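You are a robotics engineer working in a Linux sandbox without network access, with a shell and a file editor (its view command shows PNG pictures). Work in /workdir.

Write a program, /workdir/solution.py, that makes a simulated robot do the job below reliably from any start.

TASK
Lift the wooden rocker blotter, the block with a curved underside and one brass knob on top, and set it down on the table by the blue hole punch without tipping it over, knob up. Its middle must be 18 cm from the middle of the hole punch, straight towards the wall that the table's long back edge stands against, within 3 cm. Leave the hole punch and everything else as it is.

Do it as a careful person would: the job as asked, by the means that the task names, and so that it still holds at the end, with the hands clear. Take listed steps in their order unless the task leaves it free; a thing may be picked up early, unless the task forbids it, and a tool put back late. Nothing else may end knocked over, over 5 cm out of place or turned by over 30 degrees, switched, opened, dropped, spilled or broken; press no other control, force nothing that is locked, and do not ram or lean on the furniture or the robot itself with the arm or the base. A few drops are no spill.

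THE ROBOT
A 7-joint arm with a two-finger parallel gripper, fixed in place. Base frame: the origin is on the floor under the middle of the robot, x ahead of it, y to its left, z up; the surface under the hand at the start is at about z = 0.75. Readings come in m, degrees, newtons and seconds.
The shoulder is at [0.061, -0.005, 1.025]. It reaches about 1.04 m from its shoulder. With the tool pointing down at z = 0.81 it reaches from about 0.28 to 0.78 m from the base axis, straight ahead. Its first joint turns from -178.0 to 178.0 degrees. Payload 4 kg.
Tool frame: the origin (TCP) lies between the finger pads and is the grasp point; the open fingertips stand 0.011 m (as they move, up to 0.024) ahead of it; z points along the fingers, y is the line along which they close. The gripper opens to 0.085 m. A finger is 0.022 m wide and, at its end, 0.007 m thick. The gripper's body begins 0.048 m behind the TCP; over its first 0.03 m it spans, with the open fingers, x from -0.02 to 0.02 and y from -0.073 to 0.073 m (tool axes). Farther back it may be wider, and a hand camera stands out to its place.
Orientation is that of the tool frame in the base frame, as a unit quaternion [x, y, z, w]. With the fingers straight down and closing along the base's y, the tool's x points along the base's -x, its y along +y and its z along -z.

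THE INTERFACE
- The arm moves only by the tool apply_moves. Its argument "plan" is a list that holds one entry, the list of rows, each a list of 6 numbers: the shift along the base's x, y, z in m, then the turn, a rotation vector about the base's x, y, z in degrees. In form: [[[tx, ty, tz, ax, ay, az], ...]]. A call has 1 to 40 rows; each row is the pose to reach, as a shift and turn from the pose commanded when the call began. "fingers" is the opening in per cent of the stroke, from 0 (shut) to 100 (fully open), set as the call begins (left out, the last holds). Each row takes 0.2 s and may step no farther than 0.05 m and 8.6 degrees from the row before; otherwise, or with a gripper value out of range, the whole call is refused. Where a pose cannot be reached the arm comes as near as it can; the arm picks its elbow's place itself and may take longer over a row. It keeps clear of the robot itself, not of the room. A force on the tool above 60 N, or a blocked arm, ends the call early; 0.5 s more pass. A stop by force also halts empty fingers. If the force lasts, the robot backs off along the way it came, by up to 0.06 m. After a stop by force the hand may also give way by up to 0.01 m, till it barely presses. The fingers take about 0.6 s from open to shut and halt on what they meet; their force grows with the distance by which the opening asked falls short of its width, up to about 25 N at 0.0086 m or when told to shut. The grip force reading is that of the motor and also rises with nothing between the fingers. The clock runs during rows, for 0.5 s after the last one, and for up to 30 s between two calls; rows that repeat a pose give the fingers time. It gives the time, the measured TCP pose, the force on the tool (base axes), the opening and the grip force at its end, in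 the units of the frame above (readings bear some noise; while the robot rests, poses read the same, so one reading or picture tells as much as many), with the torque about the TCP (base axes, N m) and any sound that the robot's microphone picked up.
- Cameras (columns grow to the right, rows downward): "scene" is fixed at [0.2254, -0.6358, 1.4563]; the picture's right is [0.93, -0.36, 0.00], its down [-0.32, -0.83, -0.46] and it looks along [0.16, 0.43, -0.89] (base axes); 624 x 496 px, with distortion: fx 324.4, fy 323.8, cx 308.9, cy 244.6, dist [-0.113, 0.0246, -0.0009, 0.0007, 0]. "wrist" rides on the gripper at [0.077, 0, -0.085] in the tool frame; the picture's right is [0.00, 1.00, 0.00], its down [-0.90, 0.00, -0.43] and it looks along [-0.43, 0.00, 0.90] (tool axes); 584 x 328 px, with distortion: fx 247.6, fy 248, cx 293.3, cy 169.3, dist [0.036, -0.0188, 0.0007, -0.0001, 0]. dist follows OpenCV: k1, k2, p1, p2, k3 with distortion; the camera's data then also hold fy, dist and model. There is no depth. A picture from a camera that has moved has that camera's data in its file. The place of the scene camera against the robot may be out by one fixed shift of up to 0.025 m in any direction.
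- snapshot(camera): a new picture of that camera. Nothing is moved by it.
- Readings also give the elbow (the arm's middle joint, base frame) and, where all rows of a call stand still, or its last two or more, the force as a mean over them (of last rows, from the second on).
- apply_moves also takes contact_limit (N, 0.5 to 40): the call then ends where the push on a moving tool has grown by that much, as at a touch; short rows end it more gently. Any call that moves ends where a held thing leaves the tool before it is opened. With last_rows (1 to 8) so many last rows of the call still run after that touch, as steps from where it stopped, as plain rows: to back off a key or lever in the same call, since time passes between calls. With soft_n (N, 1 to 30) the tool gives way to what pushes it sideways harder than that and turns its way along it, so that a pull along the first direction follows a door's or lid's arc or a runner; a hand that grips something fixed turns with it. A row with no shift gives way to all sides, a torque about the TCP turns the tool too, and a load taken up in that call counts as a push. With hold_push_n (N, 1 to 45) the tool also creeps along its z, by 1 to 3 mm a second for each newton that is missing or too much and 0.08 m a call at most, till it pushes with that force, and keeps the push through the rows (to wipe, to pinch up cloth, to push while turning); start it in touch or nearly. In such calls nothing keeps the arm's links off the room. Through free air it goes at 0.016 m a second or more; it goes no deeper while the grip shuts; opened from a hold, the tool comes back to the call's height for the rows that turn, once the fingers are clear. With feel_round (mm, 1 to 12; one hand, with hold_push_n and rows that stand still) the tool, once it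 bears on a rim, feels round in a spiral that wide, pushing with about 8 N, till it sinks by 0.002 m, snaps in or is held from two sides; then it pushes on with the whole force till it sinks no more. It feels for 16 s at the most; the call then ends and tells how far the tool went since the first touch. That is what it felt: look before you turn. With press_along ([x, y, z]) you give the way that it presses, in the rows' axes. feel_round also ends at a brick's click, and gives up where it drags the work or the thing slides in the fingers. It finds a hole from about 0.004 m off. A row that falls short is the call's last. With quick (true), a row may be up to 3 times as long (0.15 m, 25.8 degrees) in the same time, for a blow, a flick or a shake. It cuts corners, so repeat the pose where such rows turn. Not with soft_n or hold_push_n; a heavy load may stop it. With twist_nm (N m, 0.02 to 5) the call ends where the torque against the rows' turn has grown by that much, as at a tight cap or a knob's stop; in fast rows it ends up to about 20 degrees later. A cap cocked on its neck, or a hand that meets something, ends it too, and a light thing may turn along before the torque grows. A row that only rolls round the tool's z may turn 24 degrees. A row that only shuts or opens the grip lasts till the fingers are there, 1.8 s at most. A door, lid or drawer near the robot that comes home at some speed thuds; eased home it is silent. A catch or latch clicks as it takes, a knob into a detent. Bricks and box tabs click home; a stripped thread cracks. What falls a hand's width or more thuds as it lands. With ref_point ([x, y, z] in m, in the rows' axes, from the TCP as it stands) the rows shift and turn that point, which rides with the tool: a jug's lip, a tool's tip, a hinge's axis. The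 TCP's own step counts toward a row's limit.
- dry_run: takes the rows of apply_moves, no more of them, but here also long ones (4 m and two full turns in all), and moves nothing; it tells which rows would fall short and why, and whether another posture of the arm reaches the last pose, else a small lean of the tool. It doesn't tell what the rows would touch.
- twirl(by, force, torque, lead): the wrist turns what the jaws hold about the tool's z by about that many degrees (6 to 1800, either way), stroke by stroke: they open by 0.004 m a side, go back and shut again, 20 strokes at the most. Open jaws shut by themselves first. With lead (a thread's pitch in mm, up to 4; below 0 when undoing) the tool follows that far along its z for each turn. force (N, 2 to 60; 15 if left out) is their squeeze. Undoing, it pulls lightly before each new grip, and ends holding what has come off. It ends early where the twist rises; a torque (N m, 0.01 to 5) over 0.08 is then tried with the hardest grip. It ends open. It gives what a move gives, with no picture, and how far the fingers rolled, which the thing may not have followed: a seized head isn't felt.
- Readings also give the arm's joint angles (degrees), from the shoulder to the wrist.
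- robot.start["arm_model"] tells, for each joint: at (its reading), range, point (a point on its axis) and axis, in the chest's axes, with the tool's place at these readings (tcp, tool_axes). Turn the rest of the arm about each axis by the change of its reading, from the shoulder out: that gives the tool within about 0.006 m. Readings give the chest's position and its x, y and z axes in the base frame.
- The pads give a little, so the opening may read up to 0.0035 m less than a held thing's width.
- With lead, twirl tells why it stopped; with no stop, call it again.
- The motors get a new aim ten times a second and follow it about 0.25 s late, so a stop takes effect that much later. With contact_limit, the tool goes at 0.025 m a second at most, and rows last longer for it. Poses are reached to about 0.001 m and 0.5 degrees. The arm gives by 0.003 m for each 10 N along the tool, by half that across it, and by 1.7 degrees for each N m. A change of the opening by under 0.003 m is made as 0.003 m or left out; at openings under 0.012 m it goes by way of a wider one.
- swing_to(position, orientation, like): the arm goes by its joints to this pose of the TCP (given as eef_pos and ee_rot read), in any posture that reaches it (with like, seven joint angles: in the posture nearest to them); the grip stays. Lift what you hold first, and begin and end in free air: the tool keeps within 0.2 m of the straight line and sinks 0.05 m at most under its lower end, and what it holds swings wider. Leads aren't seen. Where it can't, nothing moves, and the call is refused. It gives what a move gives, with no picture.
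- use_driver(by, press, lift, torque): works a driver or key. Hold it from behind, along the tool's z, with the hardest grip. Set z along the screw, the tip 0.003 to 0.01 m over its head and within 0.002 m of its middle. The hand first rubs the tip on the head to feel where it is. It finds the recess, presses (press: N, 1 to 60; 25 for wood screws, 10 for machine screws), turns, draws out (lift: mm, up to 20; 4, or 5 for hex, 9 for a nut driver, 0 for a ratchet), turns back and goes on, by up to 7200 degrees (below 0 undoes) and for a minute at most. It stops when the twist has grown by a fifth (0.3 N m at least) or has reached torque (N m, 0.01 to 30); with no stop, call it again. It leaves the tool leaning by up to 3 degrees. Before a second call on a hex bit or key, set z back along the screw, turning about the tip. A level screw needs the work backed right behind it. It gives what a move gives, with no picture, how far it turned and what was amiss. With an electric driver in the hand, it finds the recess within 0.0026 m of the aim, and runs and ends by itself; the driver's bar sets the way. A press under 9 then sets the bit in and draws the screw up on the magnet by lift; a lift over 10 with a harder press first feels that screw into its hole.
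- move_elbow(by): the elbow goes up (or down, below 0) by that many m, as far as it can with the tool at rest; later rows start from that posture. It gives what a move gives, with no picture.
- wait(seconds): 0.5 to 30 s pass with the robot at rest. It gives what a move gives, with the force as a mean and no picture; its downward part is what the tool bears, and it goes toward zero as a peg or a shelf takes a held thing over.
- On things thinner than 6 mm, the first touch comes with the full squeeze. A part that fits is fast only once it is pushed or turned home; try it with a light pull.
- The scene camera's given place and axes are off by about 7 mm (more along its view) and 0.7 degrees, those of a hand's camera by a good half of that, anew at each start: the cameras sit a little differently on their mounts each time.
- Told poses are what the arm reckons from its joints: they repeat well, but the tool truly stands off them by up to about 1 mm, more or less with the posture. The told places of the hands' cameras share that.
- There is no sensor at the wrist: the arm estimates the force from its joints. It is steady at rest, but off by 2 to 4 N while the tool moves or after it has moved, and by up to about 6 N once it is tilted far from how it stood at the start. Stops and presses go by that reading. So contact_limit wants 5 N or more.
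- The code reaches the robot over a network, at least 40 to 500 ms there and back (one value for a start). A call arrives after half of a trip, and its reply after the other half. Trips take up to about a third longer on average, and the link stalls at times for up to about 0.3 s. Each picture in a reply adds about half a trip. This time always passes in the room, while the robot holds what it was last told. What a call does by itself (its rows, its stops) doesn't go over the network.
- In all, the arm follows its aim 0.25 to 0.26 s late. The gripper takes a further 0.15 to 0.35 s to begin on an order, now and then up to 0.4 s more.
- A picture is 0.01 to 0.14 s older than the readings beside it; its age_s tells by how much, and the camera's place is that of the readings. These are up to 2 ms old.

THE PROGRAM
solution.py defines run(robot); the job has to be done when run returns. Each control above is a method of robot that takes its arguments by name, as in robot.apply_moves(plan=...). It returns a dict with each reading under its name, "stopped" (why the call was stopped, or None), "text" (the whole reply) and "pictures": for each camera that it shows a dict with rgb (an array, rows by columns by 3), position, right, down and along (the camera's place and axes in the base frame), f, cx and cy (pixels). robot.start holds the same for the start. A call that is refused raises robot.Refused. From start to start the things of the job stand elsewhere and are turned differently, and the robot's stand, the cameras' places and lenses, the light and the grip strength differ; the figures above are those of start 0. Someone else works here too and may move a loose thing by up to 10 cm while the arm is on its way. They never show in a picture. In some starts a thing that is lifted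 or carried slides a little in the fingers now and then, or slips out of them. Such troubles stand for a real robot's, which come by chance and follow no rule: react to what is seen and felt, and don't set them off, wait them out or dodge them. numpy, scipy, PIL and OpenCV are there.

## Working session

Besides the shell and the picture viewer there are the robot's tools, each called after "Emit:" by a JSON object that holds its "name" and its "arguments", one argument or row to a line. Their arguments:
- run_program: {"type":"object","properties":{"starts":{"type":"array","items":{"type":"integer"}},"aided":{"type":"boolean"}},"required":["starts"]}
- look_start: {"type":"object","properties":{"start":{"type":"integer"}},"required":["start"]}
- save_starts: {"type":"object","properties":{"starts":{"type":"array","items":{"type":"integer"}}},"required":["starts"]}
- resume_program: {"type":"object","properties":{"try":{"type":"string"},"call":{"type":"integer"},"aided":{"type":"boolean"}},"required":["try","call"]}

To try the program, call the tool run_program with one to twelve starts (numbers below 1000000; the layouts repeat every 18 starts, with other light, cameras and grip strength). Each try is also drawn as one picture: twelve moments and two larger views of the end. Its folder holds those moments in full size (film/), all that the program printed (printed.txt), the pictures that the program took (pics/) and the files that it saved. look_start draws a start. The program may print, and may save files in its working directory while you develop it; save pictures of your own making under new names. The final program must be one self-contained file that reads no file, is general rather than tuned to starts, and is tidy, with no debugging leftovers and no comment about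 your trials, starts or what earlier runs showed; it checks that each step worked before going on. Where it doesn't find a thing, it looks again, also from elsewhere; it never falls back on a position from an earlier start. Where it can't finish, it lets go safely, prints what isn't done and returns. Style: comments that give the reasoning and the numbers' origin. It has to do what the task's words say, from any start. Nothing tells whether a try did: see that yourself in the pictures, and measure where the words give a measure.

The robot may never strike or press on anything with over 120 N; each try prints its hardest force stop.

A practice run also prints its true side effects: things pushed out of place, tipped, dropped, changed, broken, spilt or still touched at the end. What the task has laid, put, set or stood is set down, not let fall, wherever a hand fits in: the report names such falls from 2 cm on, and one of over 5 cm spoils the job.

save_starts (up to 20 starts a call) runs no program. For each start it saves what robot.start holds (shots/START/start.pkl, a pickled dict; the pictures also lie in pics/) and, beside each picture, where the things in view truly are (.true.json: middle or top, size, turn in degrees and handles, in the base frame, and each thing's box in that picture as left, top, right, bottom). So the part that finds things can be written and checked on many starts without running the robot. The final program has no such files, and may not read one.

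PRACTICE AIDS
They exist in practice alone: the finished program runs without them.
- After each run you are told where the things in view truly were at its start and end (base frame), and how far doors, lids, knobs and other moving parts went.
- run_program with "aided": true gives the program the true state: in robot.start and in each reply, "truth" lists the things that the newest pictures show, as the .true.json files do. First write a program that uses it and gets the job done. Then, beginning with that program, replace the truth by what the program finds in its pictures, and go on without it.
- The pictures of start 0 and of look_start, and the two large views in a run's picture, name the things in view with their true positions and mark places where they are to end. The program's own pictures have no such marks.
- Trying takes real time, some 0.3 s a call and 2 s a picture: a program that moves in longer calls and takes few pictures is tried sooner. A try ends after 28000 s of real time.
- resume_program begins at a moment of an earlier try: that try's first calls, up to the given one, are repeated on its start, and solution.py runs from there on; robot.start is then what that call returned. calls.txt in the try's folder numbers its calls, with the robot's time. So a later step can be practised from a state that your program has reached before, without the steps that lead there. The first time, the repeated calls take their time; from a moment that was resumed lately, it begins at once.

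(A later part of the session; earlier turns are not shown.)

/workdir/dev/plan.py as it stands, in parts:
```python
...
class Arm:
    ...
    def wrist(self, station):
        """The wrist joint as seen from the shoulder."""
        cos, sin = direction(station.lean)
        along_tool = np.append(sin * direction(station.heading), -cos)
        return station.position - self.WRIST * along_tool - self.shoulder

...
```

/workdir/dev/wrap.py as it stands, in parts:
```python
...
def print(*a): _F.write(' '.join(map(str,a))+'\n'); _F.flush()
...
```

Emit:
{"name": "run_program", "arguments": {
  "starts": [31,32,33,34,35,36,37,38,39,40,41,42]
}}

```text
start 31: the program ran to its end; ended at 60 s after 33 calls; force stops 0; side effects: none; picture: runs/012_start31/film.png
truly, at the start (base frame, m): rocker blotter middle [0.333, -0.442, 0.778], turned -90.0 degrees; table top [0.56, -0.358, 0.75], turned -90.0 degrees; hole punch lever middle [0.437, -0.223, 0.818], turned to -0.0 degrees (shut 0.0, open 32.0)
truly, at the end (base frame, m): rocker blotter middle [0.612, -0.225, 0.778], turned -80.0 degrees; table top [0.56, -0.358, 0.75], turned -90.0 degrees; hole punch lever middle [0.437, -0.223, 0.818], turned to -0.0 degrees (shut 0.0, open 32.0); hole punch middle [0.434, -0.223, 0.773], turned -90.0 degrees; invoice middle [0.605, -0.525, 0.75], its own corners [[0.496, -0.457, 0.75], [0.504, -0.604, 0.75], [0.714, -0.594, 0.75], [0.706, -0.446, 0.75]], 100% lying open
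truly, parts that move: hole punch lever turns from 0 (shut) to 32 (open) degrees: -0 at the start, -0 to -0 on the way, -0 at the end; red ink pad lid turns from 0 (shut) to 125 (open) degrees: -0 at the start, -0 to -0 on the way, -0 at the end
Done: the blotter stands knob up, measured 0.2 cm from its place.

start 32: the program ran to its end; ended at 104 s after 62 calls; force stops 0; side effects: none; picture: runs/012_start32/film.png
truly, at the start (base frame, m): rocker blotter middle [0.506, -0.415, 0.778], turned -90.0 degrees; table top [0.66, -0.308, 0.75], turned -90.0 degrees; hole punch lever middle [0.701, -0.103, 0.818], turned to -0.0 degrees (shut 0.0, open 32.0); hole punch middle [0.697, -0.103, 0.773], turned -90.0 degrees
truly, at the end (base frame, m): rocker blotter middle [0.878, -0.108, 0.778], turned -6.0 degrees; table top [0.66, -0.308, 0.75], turned -90.0 degrees; hole punch lever middle [0.701, -0.103, 0.818], turned to -0.0 degrees (shut 0.0, open 32.0); hole punch middle [0.697, -0.103, 0.773], turned -90.0 degrees; star stamp middle [0.843, 0.149, 0.763], turned -70.0 degrees; rosette stamp middle [0.883, 0.142, 0.763], turned -125.0 degrees; stamp pad lid middle [0.885, 0.233, 0.758], turned -64.0 degrees; invoice middle [0.705, -0.475, 0.75], its own corners [[0.596, -0.407, 0.75], [0.604, -0.554, 0.75], [0.814, -0.543, 0.75], [0.806, -0.396, 0.75]], 100% lying open
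truly, parts that move: hole punch lever turns from 0 (shut) to 32 (open) degrees: -0 at the start, -0 to -0 on the way, -0 at the end; phrase stamp wheel turns from 0 (shut) to 270 (open) degrees: 0 at the start, 0 to 0 on the way, 0 at the end; pre-inked stamp top slides from 0 (shut) to 8 (open) mm: -0 at the start, -0 to -0 on the way, -0 at the end; red ink pad lid turns from 0 (shut) to 125 (open) degrees: -0 at the start, -0 to -0 on the way, -0 at the end; numbering machine knob slides from 0 (shut) to 15 (open) mm: -0 at the start, -0 to -0 on the way, -0 at the end
The blotter slipped or the arm was stopped; looking for it again.
The blotter slipped or the arm was stopped; looking for it again.
Done: the blotter stands knob up, measured 0.5 cm from its place.

start 33: the program ran to its end; ended at 110 s after 58 calls; force stops 0; side effects: none; picture: runs/012_start33/film.png
truly, at the start (base frame, m): rocker blotter middle [0.512, -0.554, 0.778], turned -90.0 degrees; table top [0.61, -0.408, 0.75], turned -90.0 degrees; hole punch lever middle [0.542, -0.146, 0.818], turned to -0.0 degrees (shut 0.0, open 32.0); hole punch middle [0.539, -0.146, 0.773], turned -90.0 degrees
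truly, at the end (base frame, m): rocker blotter middle [0.724, -0.142, 0.778], turned -87.0 degrees; table top [0.61, -0.408, 0.75], turned -90.0 degrees; hole punch lever middle [0.542, -0.146, 0.818], turned to -0.0 degrees (shut 0.0, open 32.0); hole punch middle [0.539, -0.146, 0.773], turned -90.0 degrees; star stamp middle [0.793, 0.049, 0.763], turned -70.0 degrees; rosette stamp middle [0.833, 0.041, 0.763], turned -125.0 degrees
truly, parts that move: hole punch lever turns from 0 (shut) to 32 (open) degrees: -0 at the start, -0 to -0 on the way, -0 at the end; phrase stamp wheel turns from 0 (shut) to 270 (open) degrees: 0 at the start, 0 to 0 on the way, 0 at the end; pre-inked stamp top slides from 0 (shut) to 8 (open) mm: -0 at the start, -0 to -0 on the way, -0 at the end; red ink pad lid turns from 0 (shut) to 125 (open) degrees: -0 at the start, -0 to -0 on the way, -0 at the end; blue ink pad lid turns from 0 (shut) to 125 (open) degrees: -0 at the start, -0 to -0 on the way, -0 at the end
The blotter slipped or the arm was stopped; looking for it again.
The blotter slipped or the arm was stopped; looking for it again.
Done: the blotter stands knob up, measured 0.4 cm from its place.

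start 34: the program ran to its end; ended at 71 s after 35 calls; force stops 0; side effects: none; picture: runs/012_start34/film.png
truly, at the start (base frame, m): rocker blotter middle [0.45, -0.501, 0.778], turned -90.0 degrees; table top [0.66, -0.358, 0.75], turned -90.0 degrees; hole punch lever middle [0.546, -0.243, 0.818], turned to -0.0 degrees (shut 0.0, open 32.0); hole punch middle [0.542, -0.243, 0.773], turned -90.0 degrees
truly, at the end (base frame, m): rocker blotter middle [0.719, -0.253, 0.778], turned -77.0 degrees; table top [0.66, -0.358, 0.75], turned -90.0 degrees; hole punch lever middle [0.546, -0.243, 0.818], turned to -0.0 degrees (shut 0.0, open 32.0); hole punch middle [0.542, -0.243, 0.773], turned -90.0 degrees; invoice middle [0.705, -0.525, 0.75], its own corners [[0.596, -0.457, 0.75], [0.604, -0.604, 0.75], [0.814, -0.593, 0.75], [0.806, -0.446, 0.75]], 100% lying open
truly, parts that move: hole punch lever turns from 0 (shut) to 32 (open) degrees: -0 at the start, -0 to -0 on the way, -0 at the end; phrase stamp wheel turns from 0 (shut) to 270 (open) degrees: 0 at the start, 0 to 0 on the way, 0 at the end; pre-inked stamp top slides from 0 (shut) to 8 (open) mm: -0 at the start, -0 to -0 on the way, -0 at the end; red ink pad lid turns from 0 (shut) to 125 (open) degrees: -0 at the start, -0 to -0 on the way, -0 at the end
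Done: the blotter stands knob up, measured 1.0 cm from its place.

start 35: the program ran to its end; ended at 110 s after 67 calls; force stops 0; side effects: none; picture: runs/012_start35/film.png
truly, at the start (base frame, m): rocker blotter middle [0.502, -0.393, 0.778], turned -90.0 degrees; table top [0.61, -0.358, 0.75], turned -90.0 degrees; hole punch lever middle [0.705, -0.157, 0.818], turned to -0.0 degrees (shut 0.0, open 32.0)
truly, at the end (base frame, m): rocker blotter middle [0.882, -0.154, 0.778], turned -5.0 degrees; table top [0.61, -0.358, 0.75], turned -90.0 degrees; hole punch lever middle [0.705, -0.157, 0.818], turned to -0.0 degrees (shut 0.0, open 32.0); hole punch middle [0.702, -0.157, 0.773], turned -90.0 degrees; star stamp middle [0.793, 0.099, 0.763], turned -70.0 degrees; rosette stamp middle [0.833, 0.091, 0.763], turned -125.0 degrees; stamp pad lid middle [0.835, 0.183, 0.758], turned -64.0 degrees; stamp pad middle [0.836, 0.184, 0.757], turned -64.0 degrees; red ink pad lid middle [0.844, -0.495, 0.764], turned to -0.0 degrees (shut 0.0, open 125.0); hinged ink pad middle [0.845, -0.495, 0.756], turned -86.0 degrees
truly, parts that move: hole punch lever turns from 0 (shut) to 32 (open) degrees: -0 at the start, -0 to -0 on the way, -0 at the end; red ink pad lid turns from 0 (shut) to 125 (open) degrees: -0 at the start, -0 to -0 on the way, -0 at the end; phrase stamp wheel turns from 0 (shut) to 270 (open) degrees: 0 at the start, 0 to 0 on the way, 0 at the end; blue ink pad lid turns from 0 (shut) to 125 (open) degrees: -0 at the start, -0 to -0 on the way, -0 at the end; pre-inked stamp top slides from 0 (shut) to 8 (open) mm: -0 at the start, -0 to -0 on the way, -0 at the end
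The blotter slipped or the arm was stopped; looking for it again.
The blotter slipped or the arm was stopped; looking for it again.
The blotter slipped or the arm was stopped; looking for it again.
Done: the blotter stands knob up, measured 0.3 cm from its place.

start 36: the program ran to its end; ended at 53 s after 26 calls; force stops 0; side effects: none; picture: runs/012_start36/film.png
truly, at the start (base frame, m): rocker blotter middle [0.312, -0.667, 0.778], turned -90.0 degrees; table top [0.56, -0.358, 0.75], turned -90.0 degrees; hole punch lever middle [0.419, -0.276, 0.818], turned to -0.0 degrees (shut 0.0, open 32.0); hole punch middle [0.416, -0.276, 0.773], turned -90.0 degrees
truly, at the end (base frame, m): rocker blotter middle [0.594, -0.279, 0.778], turned -90.0 degrees; table top [0.56, -0.358, 0.75], turned -90.0 degrees; hole punch lever middle [0.419, -0.276, 0.818], turned to -0.0 degrees (shut 0.0, open 32.0); hole punch middle [0.416, -0.276, 0.773], turned -90.0 degrees; invoice middle [0.605, -0.525, 0.75], its own corners [[0.496, -0.457, 0.75], [0.504, -0.604, 0.75], [0.714, -0.594, 0.75], [0.706, -0.446, 0.75]], 100% lying open
truly, parts that move: hole punch lever turns from 0 (shut) to 32 (open) degrees: -0 at the start, -0 to -0 on the way, -0 at the end; phrase stamp wheel turns from 0 (shut) to 270 (open) degrees: 0 at the start, 0 to 0 on the way, 0 at the end; pre-inked stamp top slides from 0 (shut) to 8 (open) mm: -0 at the start, -0 to -0 on the way, -0 at the end; seal press die slides from 0 (shut) to 4 (open) mm: -0 at the start, -0 to -0 on the way, -0 at the end; numbering machine knob slides from 0 (shut) to 15 (open) mm: -0 at the start, -0 to -0 on the way, -0 at the end; red ink pad lid turns from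 0 (shut) to 125 (open) degrees: -0 at the start, -0 to -0 on the way, -0 at the end; blue ink pad lid turns from 0 (shut) to 125 (open) degrees: -0 at the start, -0 to -0 on the way, -0 at the end
Done: the blotter stands knob up, measured 0.3 cm from its place.

start 37: the program ran to its end; ended at 58 s after 33 calls; force stops 0; side effects: none; picture: runs/012_start37/film.png
truly, at the start (base frame, m): rocker blotter middle [0.38, -0.497, 0.778], turned -90.0 degrees; table top [0.66, -0.358, 0.75], turned -90.0 degrees; hole punch lever middle [0.473, -0.091, 0.818], turned to -0.0 degrees (shut 0.0, open 32.0); hole punch middle [0.469, -0.091, 0.773], turned -90.0 degrees
truly, at the end (base frame, m): rocker blotter middle [0.643, -0.094, 0.778], turned -91.0 degrees; table top [0.66, -0.358, 0.75], turned -90.0 degrees; hole punch lever middle [0.473, -0.091, 0.818], turned to -0.0 degrees (shut 0.0, open 32.0); hole punch middle [0.469, -0.091, 0.773], turned -90.0 degrees
truly, parts that move: hole punch lever turns from 0 (shut) to 32 (open) degrees: -0 at the start, -0 to -0 on the way, -0 at the end; phrase stamp wheel turns from 0 (shut) to 270 (open) degrees: 0 at the start, 0 to 0 on the way, 0 at the end; pre-inked stamp top slides from 0 (shut) to 8 (open) mm: -0 at the start, -0 to -0 on the way, -0 at the end
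Done: the blotter stands knob up, measured 0.6 cm from its place.

start 38: the program ran to its end; ended at 50 s after 26 calls; force stops 0; side effects: none; picture: runs/012_start38/film.png
truly, at the start (base frame, m): rocker blotter middle [0.402, -0.392, 0.778], turned -90.0 degrees; table top [0.66, -0.408, 0.75], turned -90.0 degrees
truly, at the end (base frame, m): rocker blotter middle [0.704, -0.206, 0.778], turned -89.0 degrees; table top [0.66, -0.408, 0.75], turned -90.0 degrees; hole punch lever middle [0.53, -0.208, 0.818], turned to -0.0 degrees (shut 0.0, open 32.0); hole punch middle [0.526, -0.208, 0.773], turned -90.0 degrees
truly, parts that move: hole punch lever turns from 0 (shut) to 32 (open) degrees: -0 at the start, -0 to -0 on the way, -0 at the end
Done: the blotter stands knob up, measured 0.2 cm from its place.

start 39: the program ran to its end; ended at 55 s after 26 calls; force stops 0; side effects: none; picture: runs/012_start39/film.png
truly, at the start (base frame, m): rocker blotter middle [0.408, -0.313, 0.778], turned -90.0 degrees; table top [0.61, -0.358, 0.75], turned -90.0 degrees; hole punch lever middle [0.662, -0.024, 0.818], turned to -0.0 degrees (shut 0.0, open 32.0); hole punch middle [0.658, -0.024, 0.773], turned -90.0 degrees
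truly, at the end (base frame, m): rocker blotter middle [0.836, -0.022, 0.778], turned -29.0 degrees; table top [0.61, -0.358, 0.75], turned -90.0 degrees; hole punch lever middle [0.662, -0.024, 0.818], turned to -0.0 degrees (shut 0.0, open 32.0); hole punch middle [0.658, -0.024, 0.773], turned -90.0 degrees; star stamp middle [0.793, 0.099, 0.763], turned -70.0 degrees; rosette stamp middle [0.833, 0.091, 0.763], turned -125.0 degrees; stamp pad lid middle [0.835, 0.183, 0.758], turned -64.0 degrees; stamp pad middle [0.836, 0.184, 0.757], turned -64.0 degrees
truly, parts that move: hole punch lever turns from 0 (shut) to 32 (open) degrees: -0 at the start, -0 to -0 on the way, -0 at the end
Done: the blotter stands knob up, measured 0.2 cm from its place.

start 40: the program ran to its end; ended at 61 s after 31 calls; force stops 0; side effects: none; picture: runs/012_start40/film.png
truly, at the start (base frame, m): rocker blotter middle [0.417, -0.489, 0.778], turned -90.0 degrees; table top [0.61, -0.308, 0.75], turned -90.0 degrees; hole punch lever middle [0.489, -0.153, 0.818], turned to -0.0 degrees (shut 0.0, open 32.0); hole punch middle [0.486, -0.153, 0.773], turned -90.0 degrees; invoice middle [0.655, -0.475, 0.75], its own corners [[0.546, -0.407, 0.75], [0.554, -0.555, 0.75], [0.764, -0.544, 0.75], [0.756, -0.396, 0.75]], 100% lying open
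truly, at the end (base frame, m): rocker blotter middle [0.661, -0.16, 0.778], turned -89.0 degrees; table top [0.61, -0.308, 0.75], turned -90.0 degrees; hole punch lever middle [0.489, -0.153, 0.818], turned to -0.0 degrees (shut 0.0, open 32.0); hole punch middle [0.486, -0.153, 0.773], turned -90.0 degrees; invoice middle [0.655, -0.475, 0.75], its own corners [[0.546, -0.407, 0.75], [0.554, -0.555, 0.75], [0.764, -0.544, 0.75], [0.756, -0.396, 0.75]], 100% lying open
truly, parts that move: hole punch lever turns from 0 (shut) to 32 (open) degrees: -0 at the start, -0 to -0 on the way, -0 at the end; phrase stamp wheel turns from 0 (shut) to 270 (open) degrees: 0 at the start, 0 to 0 on the way, 0 at the end; pre-inked stamp top slides from 0 (shut) to 8 (open) mm: -0 at the start, -0 to -0 on the way, -0 at the end; seal press die slides from 0 (shut) to 4 (open) mm: -0 at the start, -0 to -0 on the way, -0 at the end; red ink pad lid turns from 0 (shut) to 125 (open) degrees: -0 at the start, -0 to -0 on the way, -0 at the end; numbering machine knob slides from 0 (shut) to 15 (open) mm: -0 at the start, -0 to -0 on the way, -0 at the end
Done: the blotter stands knob up, measured 0.9 cm from its place.

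start 41: the program ran to its end; ended at 57 s after 26 calls; force stops 0; side effects: none; picture: runs/012_start41/film.png
truly, at the start (base frame, m): rocker blotter middle [0.36, -0.282, 0.778], turned -90.0 degrees; table top [0.61, -0.308, 0.75], turned -90.0 degrees; hole punch lever middle [0.584, 0.041, 0.818], turned to -0.0 degrees (shut 0.0, open 32.0); hole punch middle [0.58, 0.041, 0.773], turned -90.0 degrees
truly, at the end (base frame, m): rocker blotter middle [0.758, 0.034, 0.778], turned -90.0 degrees; table top [0.61, -0.308, 0.75], turned -90.0 degrees; hole punch lever middle [0.584, 0.041, 0.818], turned to -0.0 degrees (shut 0.0, open 32.0); hole punch middle [0.58, 0.041, 0.773], turned -90.0 degrees; star stamp middle [0.793, 0.149, 0.763], turned -70.0 degrees; rosette stamp middle [0.833, 0.141, 0.763], turned -125.0 degrees; stamp pad lid middle [0.835, 0.233, 0.758], turned -64.0 degrees; stamp pad middle [0.836, 0.234, 0.757], turned -64.0 degrees
truly, parts that move: hole punch lever turns from 0 (shut) to 32 (open) degrees: -0 at the start, -0 to -0 on the way, -0 at the end
Done: the blotter stands knob up, measured 1.0 cm from its place.

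start 42: the program ran to its end; ended at 57 s after 26 calls; force stops 0; side effects: none; picture: runs/012_start42/film.png
truly, at the start (base frame, m): rocker blotter middle [0.406, -0.491, 0.778], turned -90.0 degrees; table top [0.61, -0.358, 0.75], turned -90.0 degrees; hole punch lever middle [0.617, -0.093, 0.818], turned to -0.0 degrees (shut 0.0, open 32.0); hole punch middle [0.613, -0.093, 0.773], turned -90.0 degrees
truly, at the end (base frame, m): rocker blotter middle [0.79, -0.097, 0.778], turned -60.0 degrees; table top [0.61, -0.358, 0.75], turned -90.0 degrees; hole punch lever middle [0.617, -0.093, 0.818], turned to -0.0 degrees (shut 0.0, open 32.0); hole punch middle [0.613, -0.093, 0.773], turned -90.0 degrees; star stamp middle [0.793, 0.099, 0.763], turned -70.0 degrees; rosette stamp middle [0.833, 0.091, 0.763], turned -125.0 degrees; stamp pad lid middle [0.835, 0.183, 0.758], turned -64.0 degrees; stamp pad middle [0.836, 0.184, 0.757], turned -64.0 degrees
truly, parts that move: hole punch lever turns from 0 (shut) to 32 (open) degrees: -0 at the start, -0 to -0 on the way, -0 at the end; phrase stamp wheel turns from 0 (shut) to 270 (open) degrees: 0 at the start, 0 to 0 on the way, 0 at the end; pre-inked stamp top slides from 0 (shut) to 8 (open) mm: -0 at the start, -0 to -0 on the way, -0 at the end; red ink pad lid turns from 0 (shut) to 125 (open) degrees: -0 at the start, -0 to -0 on the way, -0 at the end
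Done: the blotter stands knob up, measured 0.7 cm from its place.
```

Emit:
{"name": "run_program", "arguments": {
  "starts": [43,44,45,46,47,48,50,53,62,65]
}}

```text
start 43: the program ran to its end; ended at 64 s after 31 calls; force stops 0; side effects: none; picture: runs/013_start43/film.png
truly, at the start (base frame, m): rocker blotter middle [0.289, -0.554, 0.778], turned -90.0 degrees; table top [0.61, -0.408, 0.75], turned -90.0 degrees
truly, at the end (base frame, m): rocker blotter middle [0.622, -0.111, 0.778], turned -89.0 degrees; table top [0.61, -0.408, 0.75], turned -90.0 degrees; hole punch lever middle [0.452, -0.103, 0.818], turned to -0.0 degrees (shut 0.0, open 32.0); hole punch middle [0.448, -0.103, 0.773], turned -90.0 degrees; star stamp middle [0.793, 0.049, 0.763], turned -70.0 degrees
truly, parts that move: hole punch lever turns from 0 (shut) to 32 (open) degrees: -0 at the start, -0 to -0 on the way, -0 at the end; phrase stamp wheel turns from 0 (shut) to 270 (open) degrees: 0 at the start, 0 to 0 on the way, 0 at the end
Done: the blotter stands knob up, measured 0.9 cm from its place.

start 44: the program ran to its end; ended at 104 s after 56 calls; force stops 0; side effects: none; picture: runs/013_start44/film.png
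truly, at the start (base frame, m): rocker blotter middle [0.539, -0.226, 0.778], turned -90.0 degrees; table top [0.61, -0.308, 0.75], turned -90.0 degrees; hole punch pins middle [0.659, -0.196, 0.778], slid to -0.0 (shut 0.0, open 0.006); hole punch lever middle [0.691, -0.196, 0.818], turned to -0.0 degrees (shut 0.0, open 32.0); hole punch middle [0.687, -0.196, 0.773], turned -90.0 degrees; invoice middle [0.655, -0.475, 0.75], its own corners [[0.546, -0.407, 0.75], [0.554, -0.554, 0.75], [0.764, -0.543, 0.75], [0.756, -0.396, 0.75]], 100% lying open
truly, at the end (base frame, m): rocker blotter middle [0.868, -0.195, 0.778], turned 180.0 degrees; table top [0.61, -0.308, 0.75], turned -90.0 degrees; hole punch lever middle [0.691, -0.196, 0.818], turned to -0.0 degrees (shut 0.0, open 32.0); hole punch middle [0.687, -0.196, 0.773], turned -90.0 degrees; red ink pad lid middle [0.844, -0.445, 0.764], turned to -0.0 degrees (shut 0.0, open 125.0); hinged ink pad middle [0.845, -0.445, 0.756], turned -86.0 degrees; invoice middle [0.655, -0.475, 0.75], its own corners [[0.546, -0.407, 0.75], [0.554, -0.554, 0.75], [0.764, -0.543, 0.75], [0.756, -0.396, 0.75]], 100% lying open; star stamp middle [0.793, 0.149, 0.763], turned -70.0 degrees; rosette stamp middle [0.833, 0.142, 0.763], turned -125.0 degrees
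truly, parts that move: hole punch pins slides from 0 (shut) to 6 (open) mm: -0 at the start, -0 to -0 on the way, -0 at the end; hole punch lever turns from 0 (shut) to 32 (open) degrees: -0 at the start, -0 to -0 on the way, -0 at the end; red ink pad lid turns from 0 (shut) to 125 (open) degrees: -0 at the start, -0 to -0 on the way, -0 at the end; phrase stamp wheel turns from 0 (shut) to 270 (open) degrees: 0 at the start, 0 to 0 on the way, 0 at the end; blue ink pad lid turns from 0 (shut) to 125 (open) degrees: -0 at the start, -0 to -0 on the way, -0 at the end
The blotter slipped or the arm was stopped; looking for it again.
The blotter slipped or the arm was stopped; looking for it again.
Done: the blotter stands knob up, measured 0.1 cm from its place.

start 45: the program ran to its end; ended at 47 s after 27 calls; force stops 0; side effects: none; picture: runs/013_start45/film.png
truly, at the start (base frame, m): rocker blotter middle [0.428, -0.609, 0.778], turned -90.0 degrees
truly, at the end (base frame, m): rocker blotter middle [0.714, -0.317, 0.778], turned -60.0 degrees; hole punch lever middle [0.538, -0.317, 0.818], turned to -0.0 degrees (shut 0.0, open 32.0); hole punch middle [0.534, -0.317, 0.773], turned -90.0 degrees; invoice middle [0.605, -0.525, 0.75], its own corners [[0.496, -0.457, 0.75], [0.504, -0.604, 0.75], [0.714, -0.593, 0.75], [0.706, -0.446, 0.75]], 100% lying open; red ink pad lid middle [0.794, -0.495, 0.764], turned to -0.0 degrees (shut 0.0, open 125.0); hinged ink pad middle [0.795, -0.495, 0.756], turned -86.0 degrees; phrase stamp middle [0.63, -0.685, 0.794], turned -95.0 degrees
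truly, parts that move: hole punch lever turns from 0 (shut) to 32 (open) degrees: -0 at the start, -0 to -0 on the way, -0 at the end; red ink pad lid turns from 0 (shut) to 125 (open) degrees: -0 at the start, -0 to -0 on the way, -0 at the end; phrase stamp wheel turns from 0 (shut) to 270 (open) degrees: 0 at the start, 0 to 0 on the way, 0 at the end; pre-inked stamp top slides from 0 (shut) to 8 (open) mm: -0 at the start, -0 to -0 on the way, -0 at the end; numbering machine knob slides from 0 (shut) to 15 (open) mm: -0 at the start, -0 to -0 on the way, -0 at the end; seal press lever turns from 0 (shut) to 31 (open) degrees: -0 at the start, -0 to -0 on the way, -0 at the end; blue ink pad lid turns from 0 (shut) to 125 (open) degrees: -0 at the start, -0 to -0 on the way, -0 at the end
Done: the blotter stands knob up, measured 0.5 cm from its place.

start 46: the program ran to its end; ended at 59 s after 26 calls; force stops 0; side effects: none; picture: runs/013_start46/film.png
truly, at the start (base frame, m): rocker blotter middle [0.354, -0.527, 0.778], turned -90.0 degrees; table top [0.56, -0.308, 0.75], turned -90.0 degrees
truly, at the end (base frame, m): rocker blotter middle [0.866, -0.169, 0.778], turned 1.0 degrees; table top [0.56, -0.308, 0.75], turned -90.0 degrees; hole punch lever middle [0.69, -0.167, 0.818], turned to -0.0 degrees (shut 0.0, open 32.0); hole punch middle [0.687, -0.167, 0.773], turned -90.0 degrees; red ink pad lid middle [0.794, -0.445, 0.764], turned to -0.0 degrees (shut 0.0, open 125.0); hinged ink pad middle [0.795, -0.445, 0.756], turned -86.0 degrees; rosette stamp middle [0.783, 0.141, 0.763], turned -125.0 degrees; star stamp middle [0.743, 0.149, 0.763], turned -70.0 degrees; invoice middle [0.605, -0.475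, 0.75], its own corners [[0.496, -0.407, 0.75], [0.504, -0.554, 0.75], [0.714, -0.544, 0.75], [0.706, -0.396, 0.75]], 100% lying open
truly, parts that move: hole punch lever turns from 0 (shut) to 32 (open) degrees: -0 at the start, -0 to -0 on the way, -0 at the end; red ink pad lid turns from 0 (shut) to 125 (open) degrees: -0 at the start, -0 to -0 on the way, -0 at the end; phrase stamp wheel turns from 0 (shut) to 270 (open) degrees: 0 at the start, 0 to 0 on the way, 0 at the end; pre-inked stamp top slides from 0 (shut) to 8 (open) mm: -0 at the start, -0 to -0 on the way, -0 at the end; seal press die slides from 0 (shut) to 4 (open) mm: -0 at the start, -0 to -0 on the way, -0 at the end; numbering machine knob slides from 0 (shut) to 15 (open) mm: -0 at the start, -0 to -0 on the way, -0 at the end; seal press lever turns from 0 (shut) to 31 (open) degrees: -0 at the start, -0 to -0 on the way, -0 at the end; blue ink pad lid turns from 0 (shut) to 125 (open) degrees: -0 at the start, -0 to -0 on the way, -0 at the end
Done: the blotter stands knob up, measured 0.1 cm from its place.

start 47: the program ran to its end; ended at 54 s after 27 calls; force stops 0; side effects: none; picture: runs/013_start47/film.png
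truly, at the start (base frame, m): rocker blotter middle [0.565, -0.444, 0.778], turned -90.0 degrees; table top [0.66, -0.358, 0.75], turned -90.0 degrees; hole punch lever middle [0.594, -0.288, 0.818], turned to -0.0 degrees (shut 0.0, open 32.0); hole punch middle [0.591, -0.288, 0.773], turned -90.0 degrees
truly, at the end (base frame, m): rocker blotter middle [0.772, -0.289, 0.778], turned -30.0 degrees; table top [0.66, -0.358, 0.75], turned -90.0 degrees; hole punch lever middle [0.594, -0.288, 0.818], turned to -0.0 degrees (shut 0.0, open 32.0); hole punch middle [0.591, -0.288, 0.773], turned -90.0 degrees; invoice middle [0.705, -0.525, 0.75], its own corners [[0.596, -0.457, 0.75], [0.604, -0.605, 0.75], [0.814, -0.594, 0.75], [0.806, -0.446, 0.75]], 100% lying open; red ink pad lid middle [0.894, -0.495, 0.764], turned to -0.0 degrees (shut 0.0, open 125.0); hinged ink pad middle [0.895, -0.495, 0.756], turned -86.0 degrees
truly, parts that move: hole punch lever turns from 0 (shut) to 32 (open) degrees: -0 at the start, -0 to -0 on the way, -0 at the end; red ink pad lid turns from 0 (shut) to 125 (open) degrees: -0 at the start, -0 to -0 on the way, -0 at the end; phrase stamp wheel turns from 0 (shut) to 270 (open) degrees: 0 at the start, 0 to 0 on the way, 0 at the end; pre-inked stamp top slides from 0 (shut) to 8 (open) mm: -0 at the start, -0 to -0 on the way, -0 at the end; numbering machine knob slides from 0 (shut) to 15 (open) mm: -0 at the start, -0 to -0 on the way, -0 at the end; blue ink pad lid turns from 0 (shut) to 125 (open) degrees: -0 at the start, -0 to -0 on the way, -0 at the end
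Done: the blotter stands knob up, measured 0.3 cm from its place.

start 48: the program ran to its end; ended at 75 s after 44 calls; force stops 0; side effects: none; picture: runs/013_start48/film.png
truly, at the start (base frame, m): rocker blotter middle [0.382, -0.477, 0.778], turned -90.0 degrees; table top [0.66, -0.358, 0.75], turned -90.0 degrees; hole punch lever middle [0.667, -0.076, 0.818], turned to -0.0 degrees (shut 0.0, open 32.0); hole punch middle [0.663, -0.076, 0.773], turned -90.0 degrees; star stamp middle [0.843, 0.099, 0.763], turned -70.0 degrees; rosette stamp middle [0.883, 0.091, 0.763], turned -125.0 degrees
truly, at the end (base frame, m): rocker blotter middle [0.845, -0.075, 0.778], turned -21.0 degrees; table top [0.66, -0.358, 0.75], turned -90.0 degrees; hole punch lever middle [0.667, -0.076, 0.818], turned to -0.0 degrees (shut 0.0, open 32.0); hole punch middle [0.663, -0.076, 0.773], turned -90.0 degrees; star stamp middle [0.843, 0.099, 0.763], turned -70.0 degrees; rosette stamp middle [0.883, 0.091, 0.763], turned -125.0 degrees; stamp pad lid middle [0.885, 0.183, 0.758], turned -64.0 degrees; stamp pad middle [0.886, 0.184, 0.757], turned -64.0 degrees
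truly, parts that move: hole punch lever turns from 0 (shut) to 32 (open) degrees: -0 at the start, -0 to -0 on the way, -0 at the end; phrase stamp wheel turns from 0 (shut) to 270 (open) degrees: 0 at the start, 0 to 0 on the way, 0 at the end; red ink pad lid turns from 0 (shut) to 125 (open) degrees: -0 at the start, -0 to -0 on the way, -0 at the end; pre-inked stamp top slides from 0 (shut) to 8 (open) mm: -0 at the start, -0 to -0 on the way, -0 at the end
The blotter slipped or the arm was stopped; looking for it again.
Done: the blotter stands knob up, measured 0.3 cm from its place.

start 50: the program ran to its end; ended at 127 s after 74 calls; force stops 0; side effects: none; picture: runs/013_start50/film.png
truly, at the start (base frame, m): rocker blotter middle [0.506, -0.415, 0.778], turned -90.0 degrees; table top [0.66, -0.308, 0.75], turned -90.0 degrees
truly, at the end (base frame, m): rocker blotter middle [0.877, -0.104, 0.778], turned -64.0 degrees; table top [0.66, -0.308, 0.75], turned -90.0 degrees; hole punch lever middle [0.701, -0.103, 0.818], turned to -0.0 degrees (shut 0.0, open 32.0); hole punch middle [0.697, -0.103, 0.773], turned -90.0 degrees; star stamp middle [0.843, 0.149, 0.763], turned -70.0 degrees; rosette stamp middle [0.883, 0.141, 0.763], turned -125.0 degrees; stamp pad lid middle [0.885, 0.233, 0.758], turned -64.0 degrees
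truly, parts that move: hole punch lever turns from 0 (shut) to 32 (open) degrees: -0 at the start, -0 to -0 on the way, -0 at the end; red ink pad lid turns from 0 (shut) to 125 (open) degrees: -0 at the start, -0 to -0 on the way, -0 at the end; phrase stamp wheel turns from 0 (shut) to 270 (open) degrees: 0 at the start, 0 to 0 on the way, 0 at the end; blue ink pad lid turns from 0 (shut) to 125 (open) degrees: -0 at the start, -0 to -0 on the way, -0 at the end; pre-inked stamp top slides from 0 (shut) to 8 (open) mm: -0 at the start, -0 to -0 on the way, -0 at the end
The blotter slipped or the arm was stopped; looking for it again.
The blotter slipped or the arm was stopped; looking for it again.
The blotter slipped or the arm was stopped; looking for it again.
Done: the blotter stands knob up, measured 0.2 cm from its place.

start 53: the program ran to its end; ended at 53 s after 26 calls; force stops 0; side effects: none; picture: runs/013_start53/film.png
truly, at the start (base frame, m): rocker blotter middle [0.502, -0.393, 0.778], turned -90.0 degrees; table top [0.61, -0.358, 0.75], turned -90.0 degrees; hole punch lever middle [0.706, -0.157, 0.818], turned to -0.0 degrees (shut 0.0, open 32.0); hole punch middle [0.702, -0.157, 0.773], turned -90.0 degrees; rosette stamp middle [0.833, 0.092, 0.763], turned -125.0 degrees
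truly, at the end (base frame, m): rocker blotter middle [0.88, -0.153, 0.778], turned 1.0 degrees; table top [0.61, -0.358, 0.75], turned -90.0 degrees; hole punch lever middle [0.706, -0.157, 0.818], turned to -0.0 degrees (shut 0.0, open 32.0); hole punch middle [0.702, -0.157, 0.773], turned -90.0 degrees; star stamp middle [0.793, 0.099, 0.763], turned -70.0 degrees; rosette stamp middle [0.833, 0.092, 0.763], turned -125.0 degrees; stamp pad lid middle [0.835, 0.183, 0.758], turned -64.0 degrees; red ink pad lid middle [0.844, -0.495, 0.764], turned to -0.0 degrees (shut 0.0, open 125.0); stamp pad middle [0.836, 0.184, 0.757], turned -64.0 degrees; hinged ink pad middle [0.845, -0.495, 0.756], turned -86.0 degrees
truly, parts that move: hole punch lever turns from 0 (shut) to 32 (open) degrees: -0 at the start, -0 to -0 on the way, -0 at the end; red ink pad lid turns from 0 (shut) to 125 (open) degrees: -0 at the start, -0 to -0 on the way, -0 at the end; phrase stamp wheel turns from 0 (shut) to 270 (open) degrees: 0 at the start, 0 to 0 on the way, 0 at the end; pre-inked stamp top slides from 0 (shut) to 8 (open) mm: -0 at the start, -0 to -0 on the way, -0 at the end; blue ink pad lid turns from 0 (shut) to 125 (open) degrees: -0 at the start, -0 to -0 on the way, -0 at the end
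Done: the blotter stands knob up, measured 0.4 cm from its place.

start 62: the program ran to its end; ended at 86 s after 47 calls; force stops 0; side effects: none; picture: runs/013_start62/film.png
truly, at the start (base frame, m): rocker blotter middle [0.539, -0.226, 0.778], turned -90.0 degrees; table top [0.61, -0.308, 0.75], turned -90.0 degrees; hole punch lever middle [0.691, -0.196, 0.818], turned to -0.0 degrees (shut 0.0, open 32.0); hole punch middle [0.687, -0.196, 0.773], turned -90.0 degrees
truly, at the end (base frame, m): rocker blotter middle [0.866, -0.201, 0.778], turned 171.0 degrees; table top [0.61, -0.308, 0.75], turned -90.0 degrees; hole punch lever middle [0.691, -0.196, 0.818], turned to -0.0 degrees (shut 0.0, open 32.0); hole punch middle [0.687, -0.196, 0.773], turned -90.0 degrees; red ink pad lid middle [0.844, -0.445, 0.764], turned to -0.0 degrees (shut 0.0, open 125.0); hinged ink pad middle [0.845, -0.445, 0.756], turned -86.0 degrees; invoice middle [0.655, -0.475, 0.75], its own corners [[0.546, -0.407, 0.75], [0.554, -0.554, 0.75], [0.764, -0.543, 0.75], [0.756, -0.396, 0.75]], 100% lying open; star stamp middle [0.793, 0.149, 0.763], turned -70.0 degrees; rosette stamp middle [0.833, 0.142, 0.763], turned -125.0 degrees
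truly, parts that move: hole punch lever turns from 0 (shut) to 32 (open) degrees: -0 at the start, -0 to -0 on the way, -0 at the end; red ink pad lid turns from 0 (shut) to 125 (open) degrees: -0 at the start, -0 to -0 on the way, -0 at the end; phrase stamp wheel turns from 0 (shut) to 270 (open) degrees: 0 at the start, 0 to 0 on the way, 0 at the end; hole punch pins slides from 0 (shut) to 6 (open) mm: -0 at the start, -0 to -0 on the way, -0 at the end; blue ink pad lid turns from 0 (shut) to 125 (open) degrees: -0 at the start, -0 to -0 on the way, -0 at the end
The blotter slipped or the arm was stopped; looking for it again.
Done: the blotter stands knob up, measured 0.5 cm from its place.

start 65: the program ran to its end; ended at 58 s after 26 calls; force stops 0; side effects: none; picture: runs/013_start65/film.png
truly, at the start (base frame, m): rocker blotter middle [0.565, -0.444, 0.778], turned -90.0 degrees; table top [0.66, -0.358, 0.75], turned -90.0 degrees
truly, at the end (base frame, m): rocker blotter middle [0.771, -0.288, 0.778], turned -29.0 degrees; table top [0.66, -0.358, 0.75], turned -90.0 degrees; hole punch lever middle [0.594, -0.288, 0.818], turned to -0.0 degrees (shut 0.0, open 32.0); hole punch middle [0.591, -0.288, 0.773], turned -90.0 degrees; invoice middle [0.705, -0.525, 0.75], its own corners [[0.596, -0.457, 0.75], [0.604, -0.605, 0.75], [0.814, -0.594, 0.75], [0.806, -0.446, 0.75]], 100% lying open; red ink pad lid middle [0.894, -0.495, 0.764], turned to -0.0 degrees (shut 0.0, open 125.0); hinged ink pad middle [0.895, -0.495, 0.756], turned -86.0 degrees
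truly, parts that move: hole punch lever turns from 0 (shut) to 32 (open) degrees: -0 at the start, -0 to -0 on the way, -0 at the end; red ink pad lid turns from 0 (shut) to 125 (open) degrees: -0 at the start, -0 to -0 on the way, -0 at the end; phrase stamp wheel turns from 0 (shut) to 270 (open) degrees: 0 at the start, 0 to 0 on the way, 0 at the end; pre-inked stamp top slides from 0 (shut) to 8 (open) mm: -0 at the start, -0 to -0 on the way, -0 at the end; blue ink pad lid turns from 0 (shut) to 125 (open) degrees: -0 at the start, -0 to -0 on the way, -0 at the end; numbering machine knob slides from 0 (shut) to 15 (open) mm: -0 at the start, -0 to -0 on the way, -0 at the end
Done: the blotter stands knob up, measured 0.3 cm from its place.
```

```bash
cd /workdir/runs; cat 012_start35/calls.txt | cut -c1-160 | sed -n 18,40p; python3 - <<'E'
import cv2,glob,numpy as np
T=[]
for d in sorted(glob.glob('01[23]_*')):
    im=cv2.imread(sorted(glob.glob(d+'/pics/*wrist.png'))[-1])[20:300,190:400]
    im=(255*(im/255.)**0.7).astype(np.uint8)
    cv2.putText(im,d[-2:],(4,18),0,0.6,(0,255,255),2); T.append(im)
while len(T)%6: T.append(T[0]*0)
cv2.imwrite('../dev/m0.png',np.vstack([np.hstack(T[i:i+6]) for i in range(0,len(T),6)]))
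E
```

```text
18 37.0 s apply_moves
19 38.2 s apply_moves
20 41.3 s apply_moves
21 42.4 s wait
22 43.9 s apply_moves
23 46.0 s apply_moves
24 46.1 s snapshot
25 48.5 s apply_moves
26 48.6 s snapshot
27 49.2 s dry_run
28 51.1 s apply_moves
29 52.6 s apply_moves
30 52.7 s snapshot
31 56.5 s apply_moves
32 56.6 s snapshot
33 59.0 s apply_moves
34 61.0 s apply_moves
35 62.1 s wait
36 63.9 s apply_moves
37 66.4 s apply_moves
38 66.5 s snapshot
39 68.0 s dry_run
40 70.1 s apply_moves
```

View /workdir/dev/m0.png

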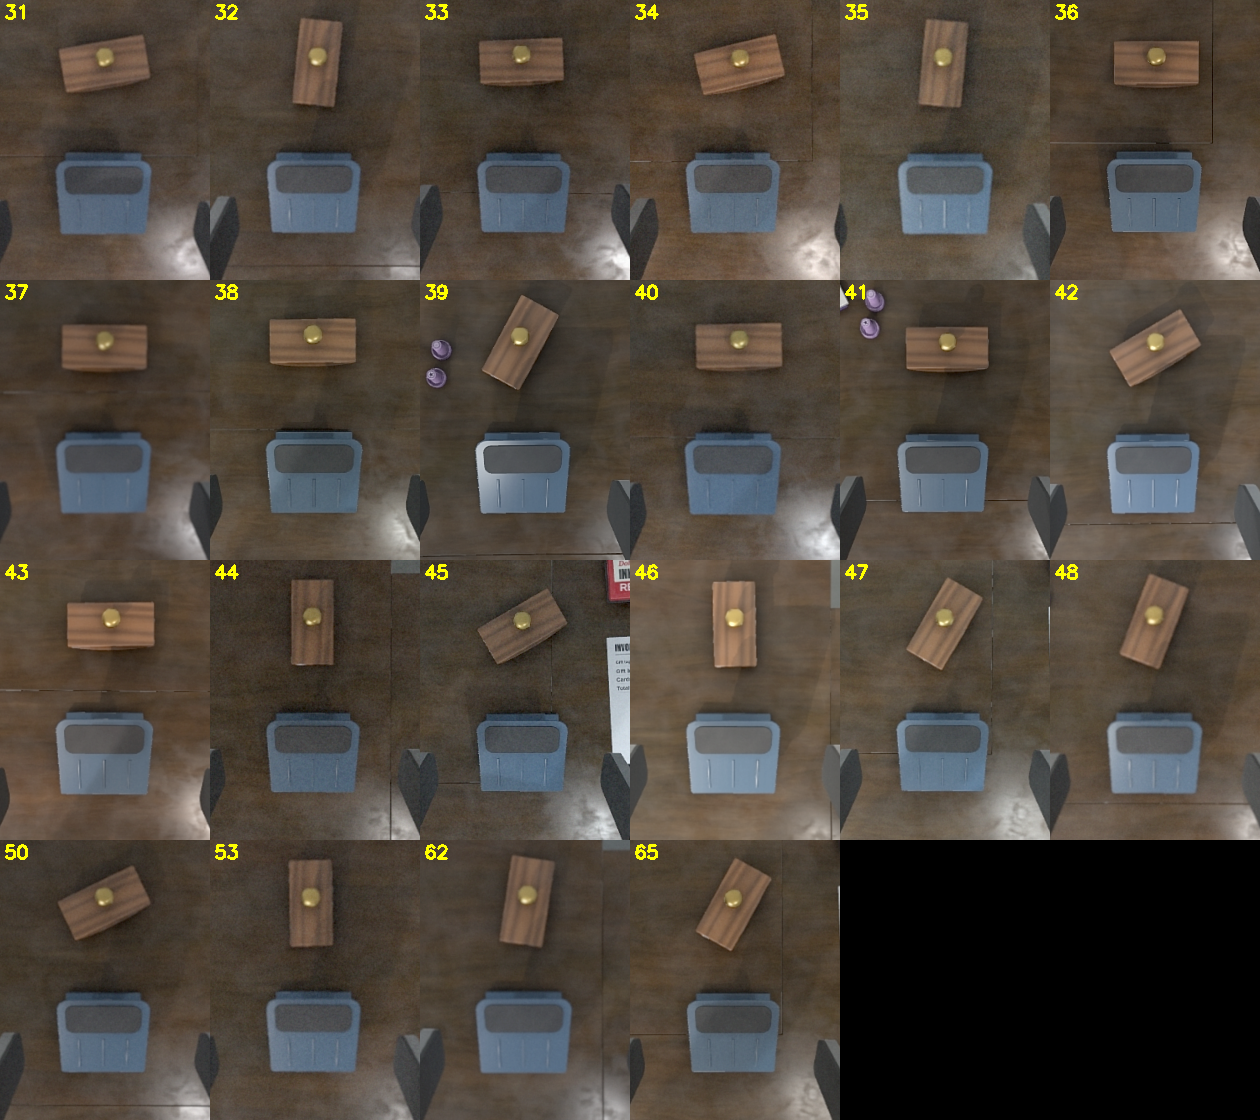

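```bash
cd /workdir; cmp solution.py runs/013_start65/solution.py && cmp solution.py runs/012_start31/solution.py && echo same; grep -c -E "DEBUG|log\.txt|open\(|truth" solution.py; wc -l solution.py; python3 - <<'E'
import glob
for d in sorted(glob.glob('runs/01[23]_*')):
    c=[l.split() for l in open(d+'/calls.txt') if l.strip()]
    n=[x[3] for x in c]
    r=[(i+1,n[i:].index('snapshot')-1) for i,x in enumerate(n) if x=='wait']
    if r: print(d,open(d+'/printed.txt').read().count('slipped'),'(wait call, moves until next picture):',r)
E
```

```text
same
0
765 solution.py
runs/012_start32 2 (wait call, moves until next picture): [(20, 3), (43, 3)]
runs/012_start33 2 (wait call, moves until next picture): [(21, 2), (38, 2)]
runs/012_start35 3 (wait call, moves until next picture): [(21, 2), (35, 2), (47, 3)]
runs/013_start44 2 (wait call, moves until next picture): [(21, 2), (36, 2)]
runs/013_start48 1 (wait call, moves until next picture): [(21, 2)]
runs/013_start50 3 (wait call, moves until next picture): [(21, 2), (36, 3), (50, 2)]
runs/013_start62 1 (wait call, moves until next picture): [(26, 5)]
```

```bash
cd /workdir; sed -n 22,33p runs/013_start62/calls.txt
```

```text
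22 42.6 s snapshot
23 45.3 s apply_moves
24 46.6 s apply_moves
25 51.4 s apply_moves
26 52.6 s wait
27 54.1 s apply_moves
28 55.7 s apply_moves
29 57.0 s apply_moves
30 59.1 s apply_moves
31 61.0 s apply_moves
32 61.2 s snapshot
33 62.7 s dry_run
```

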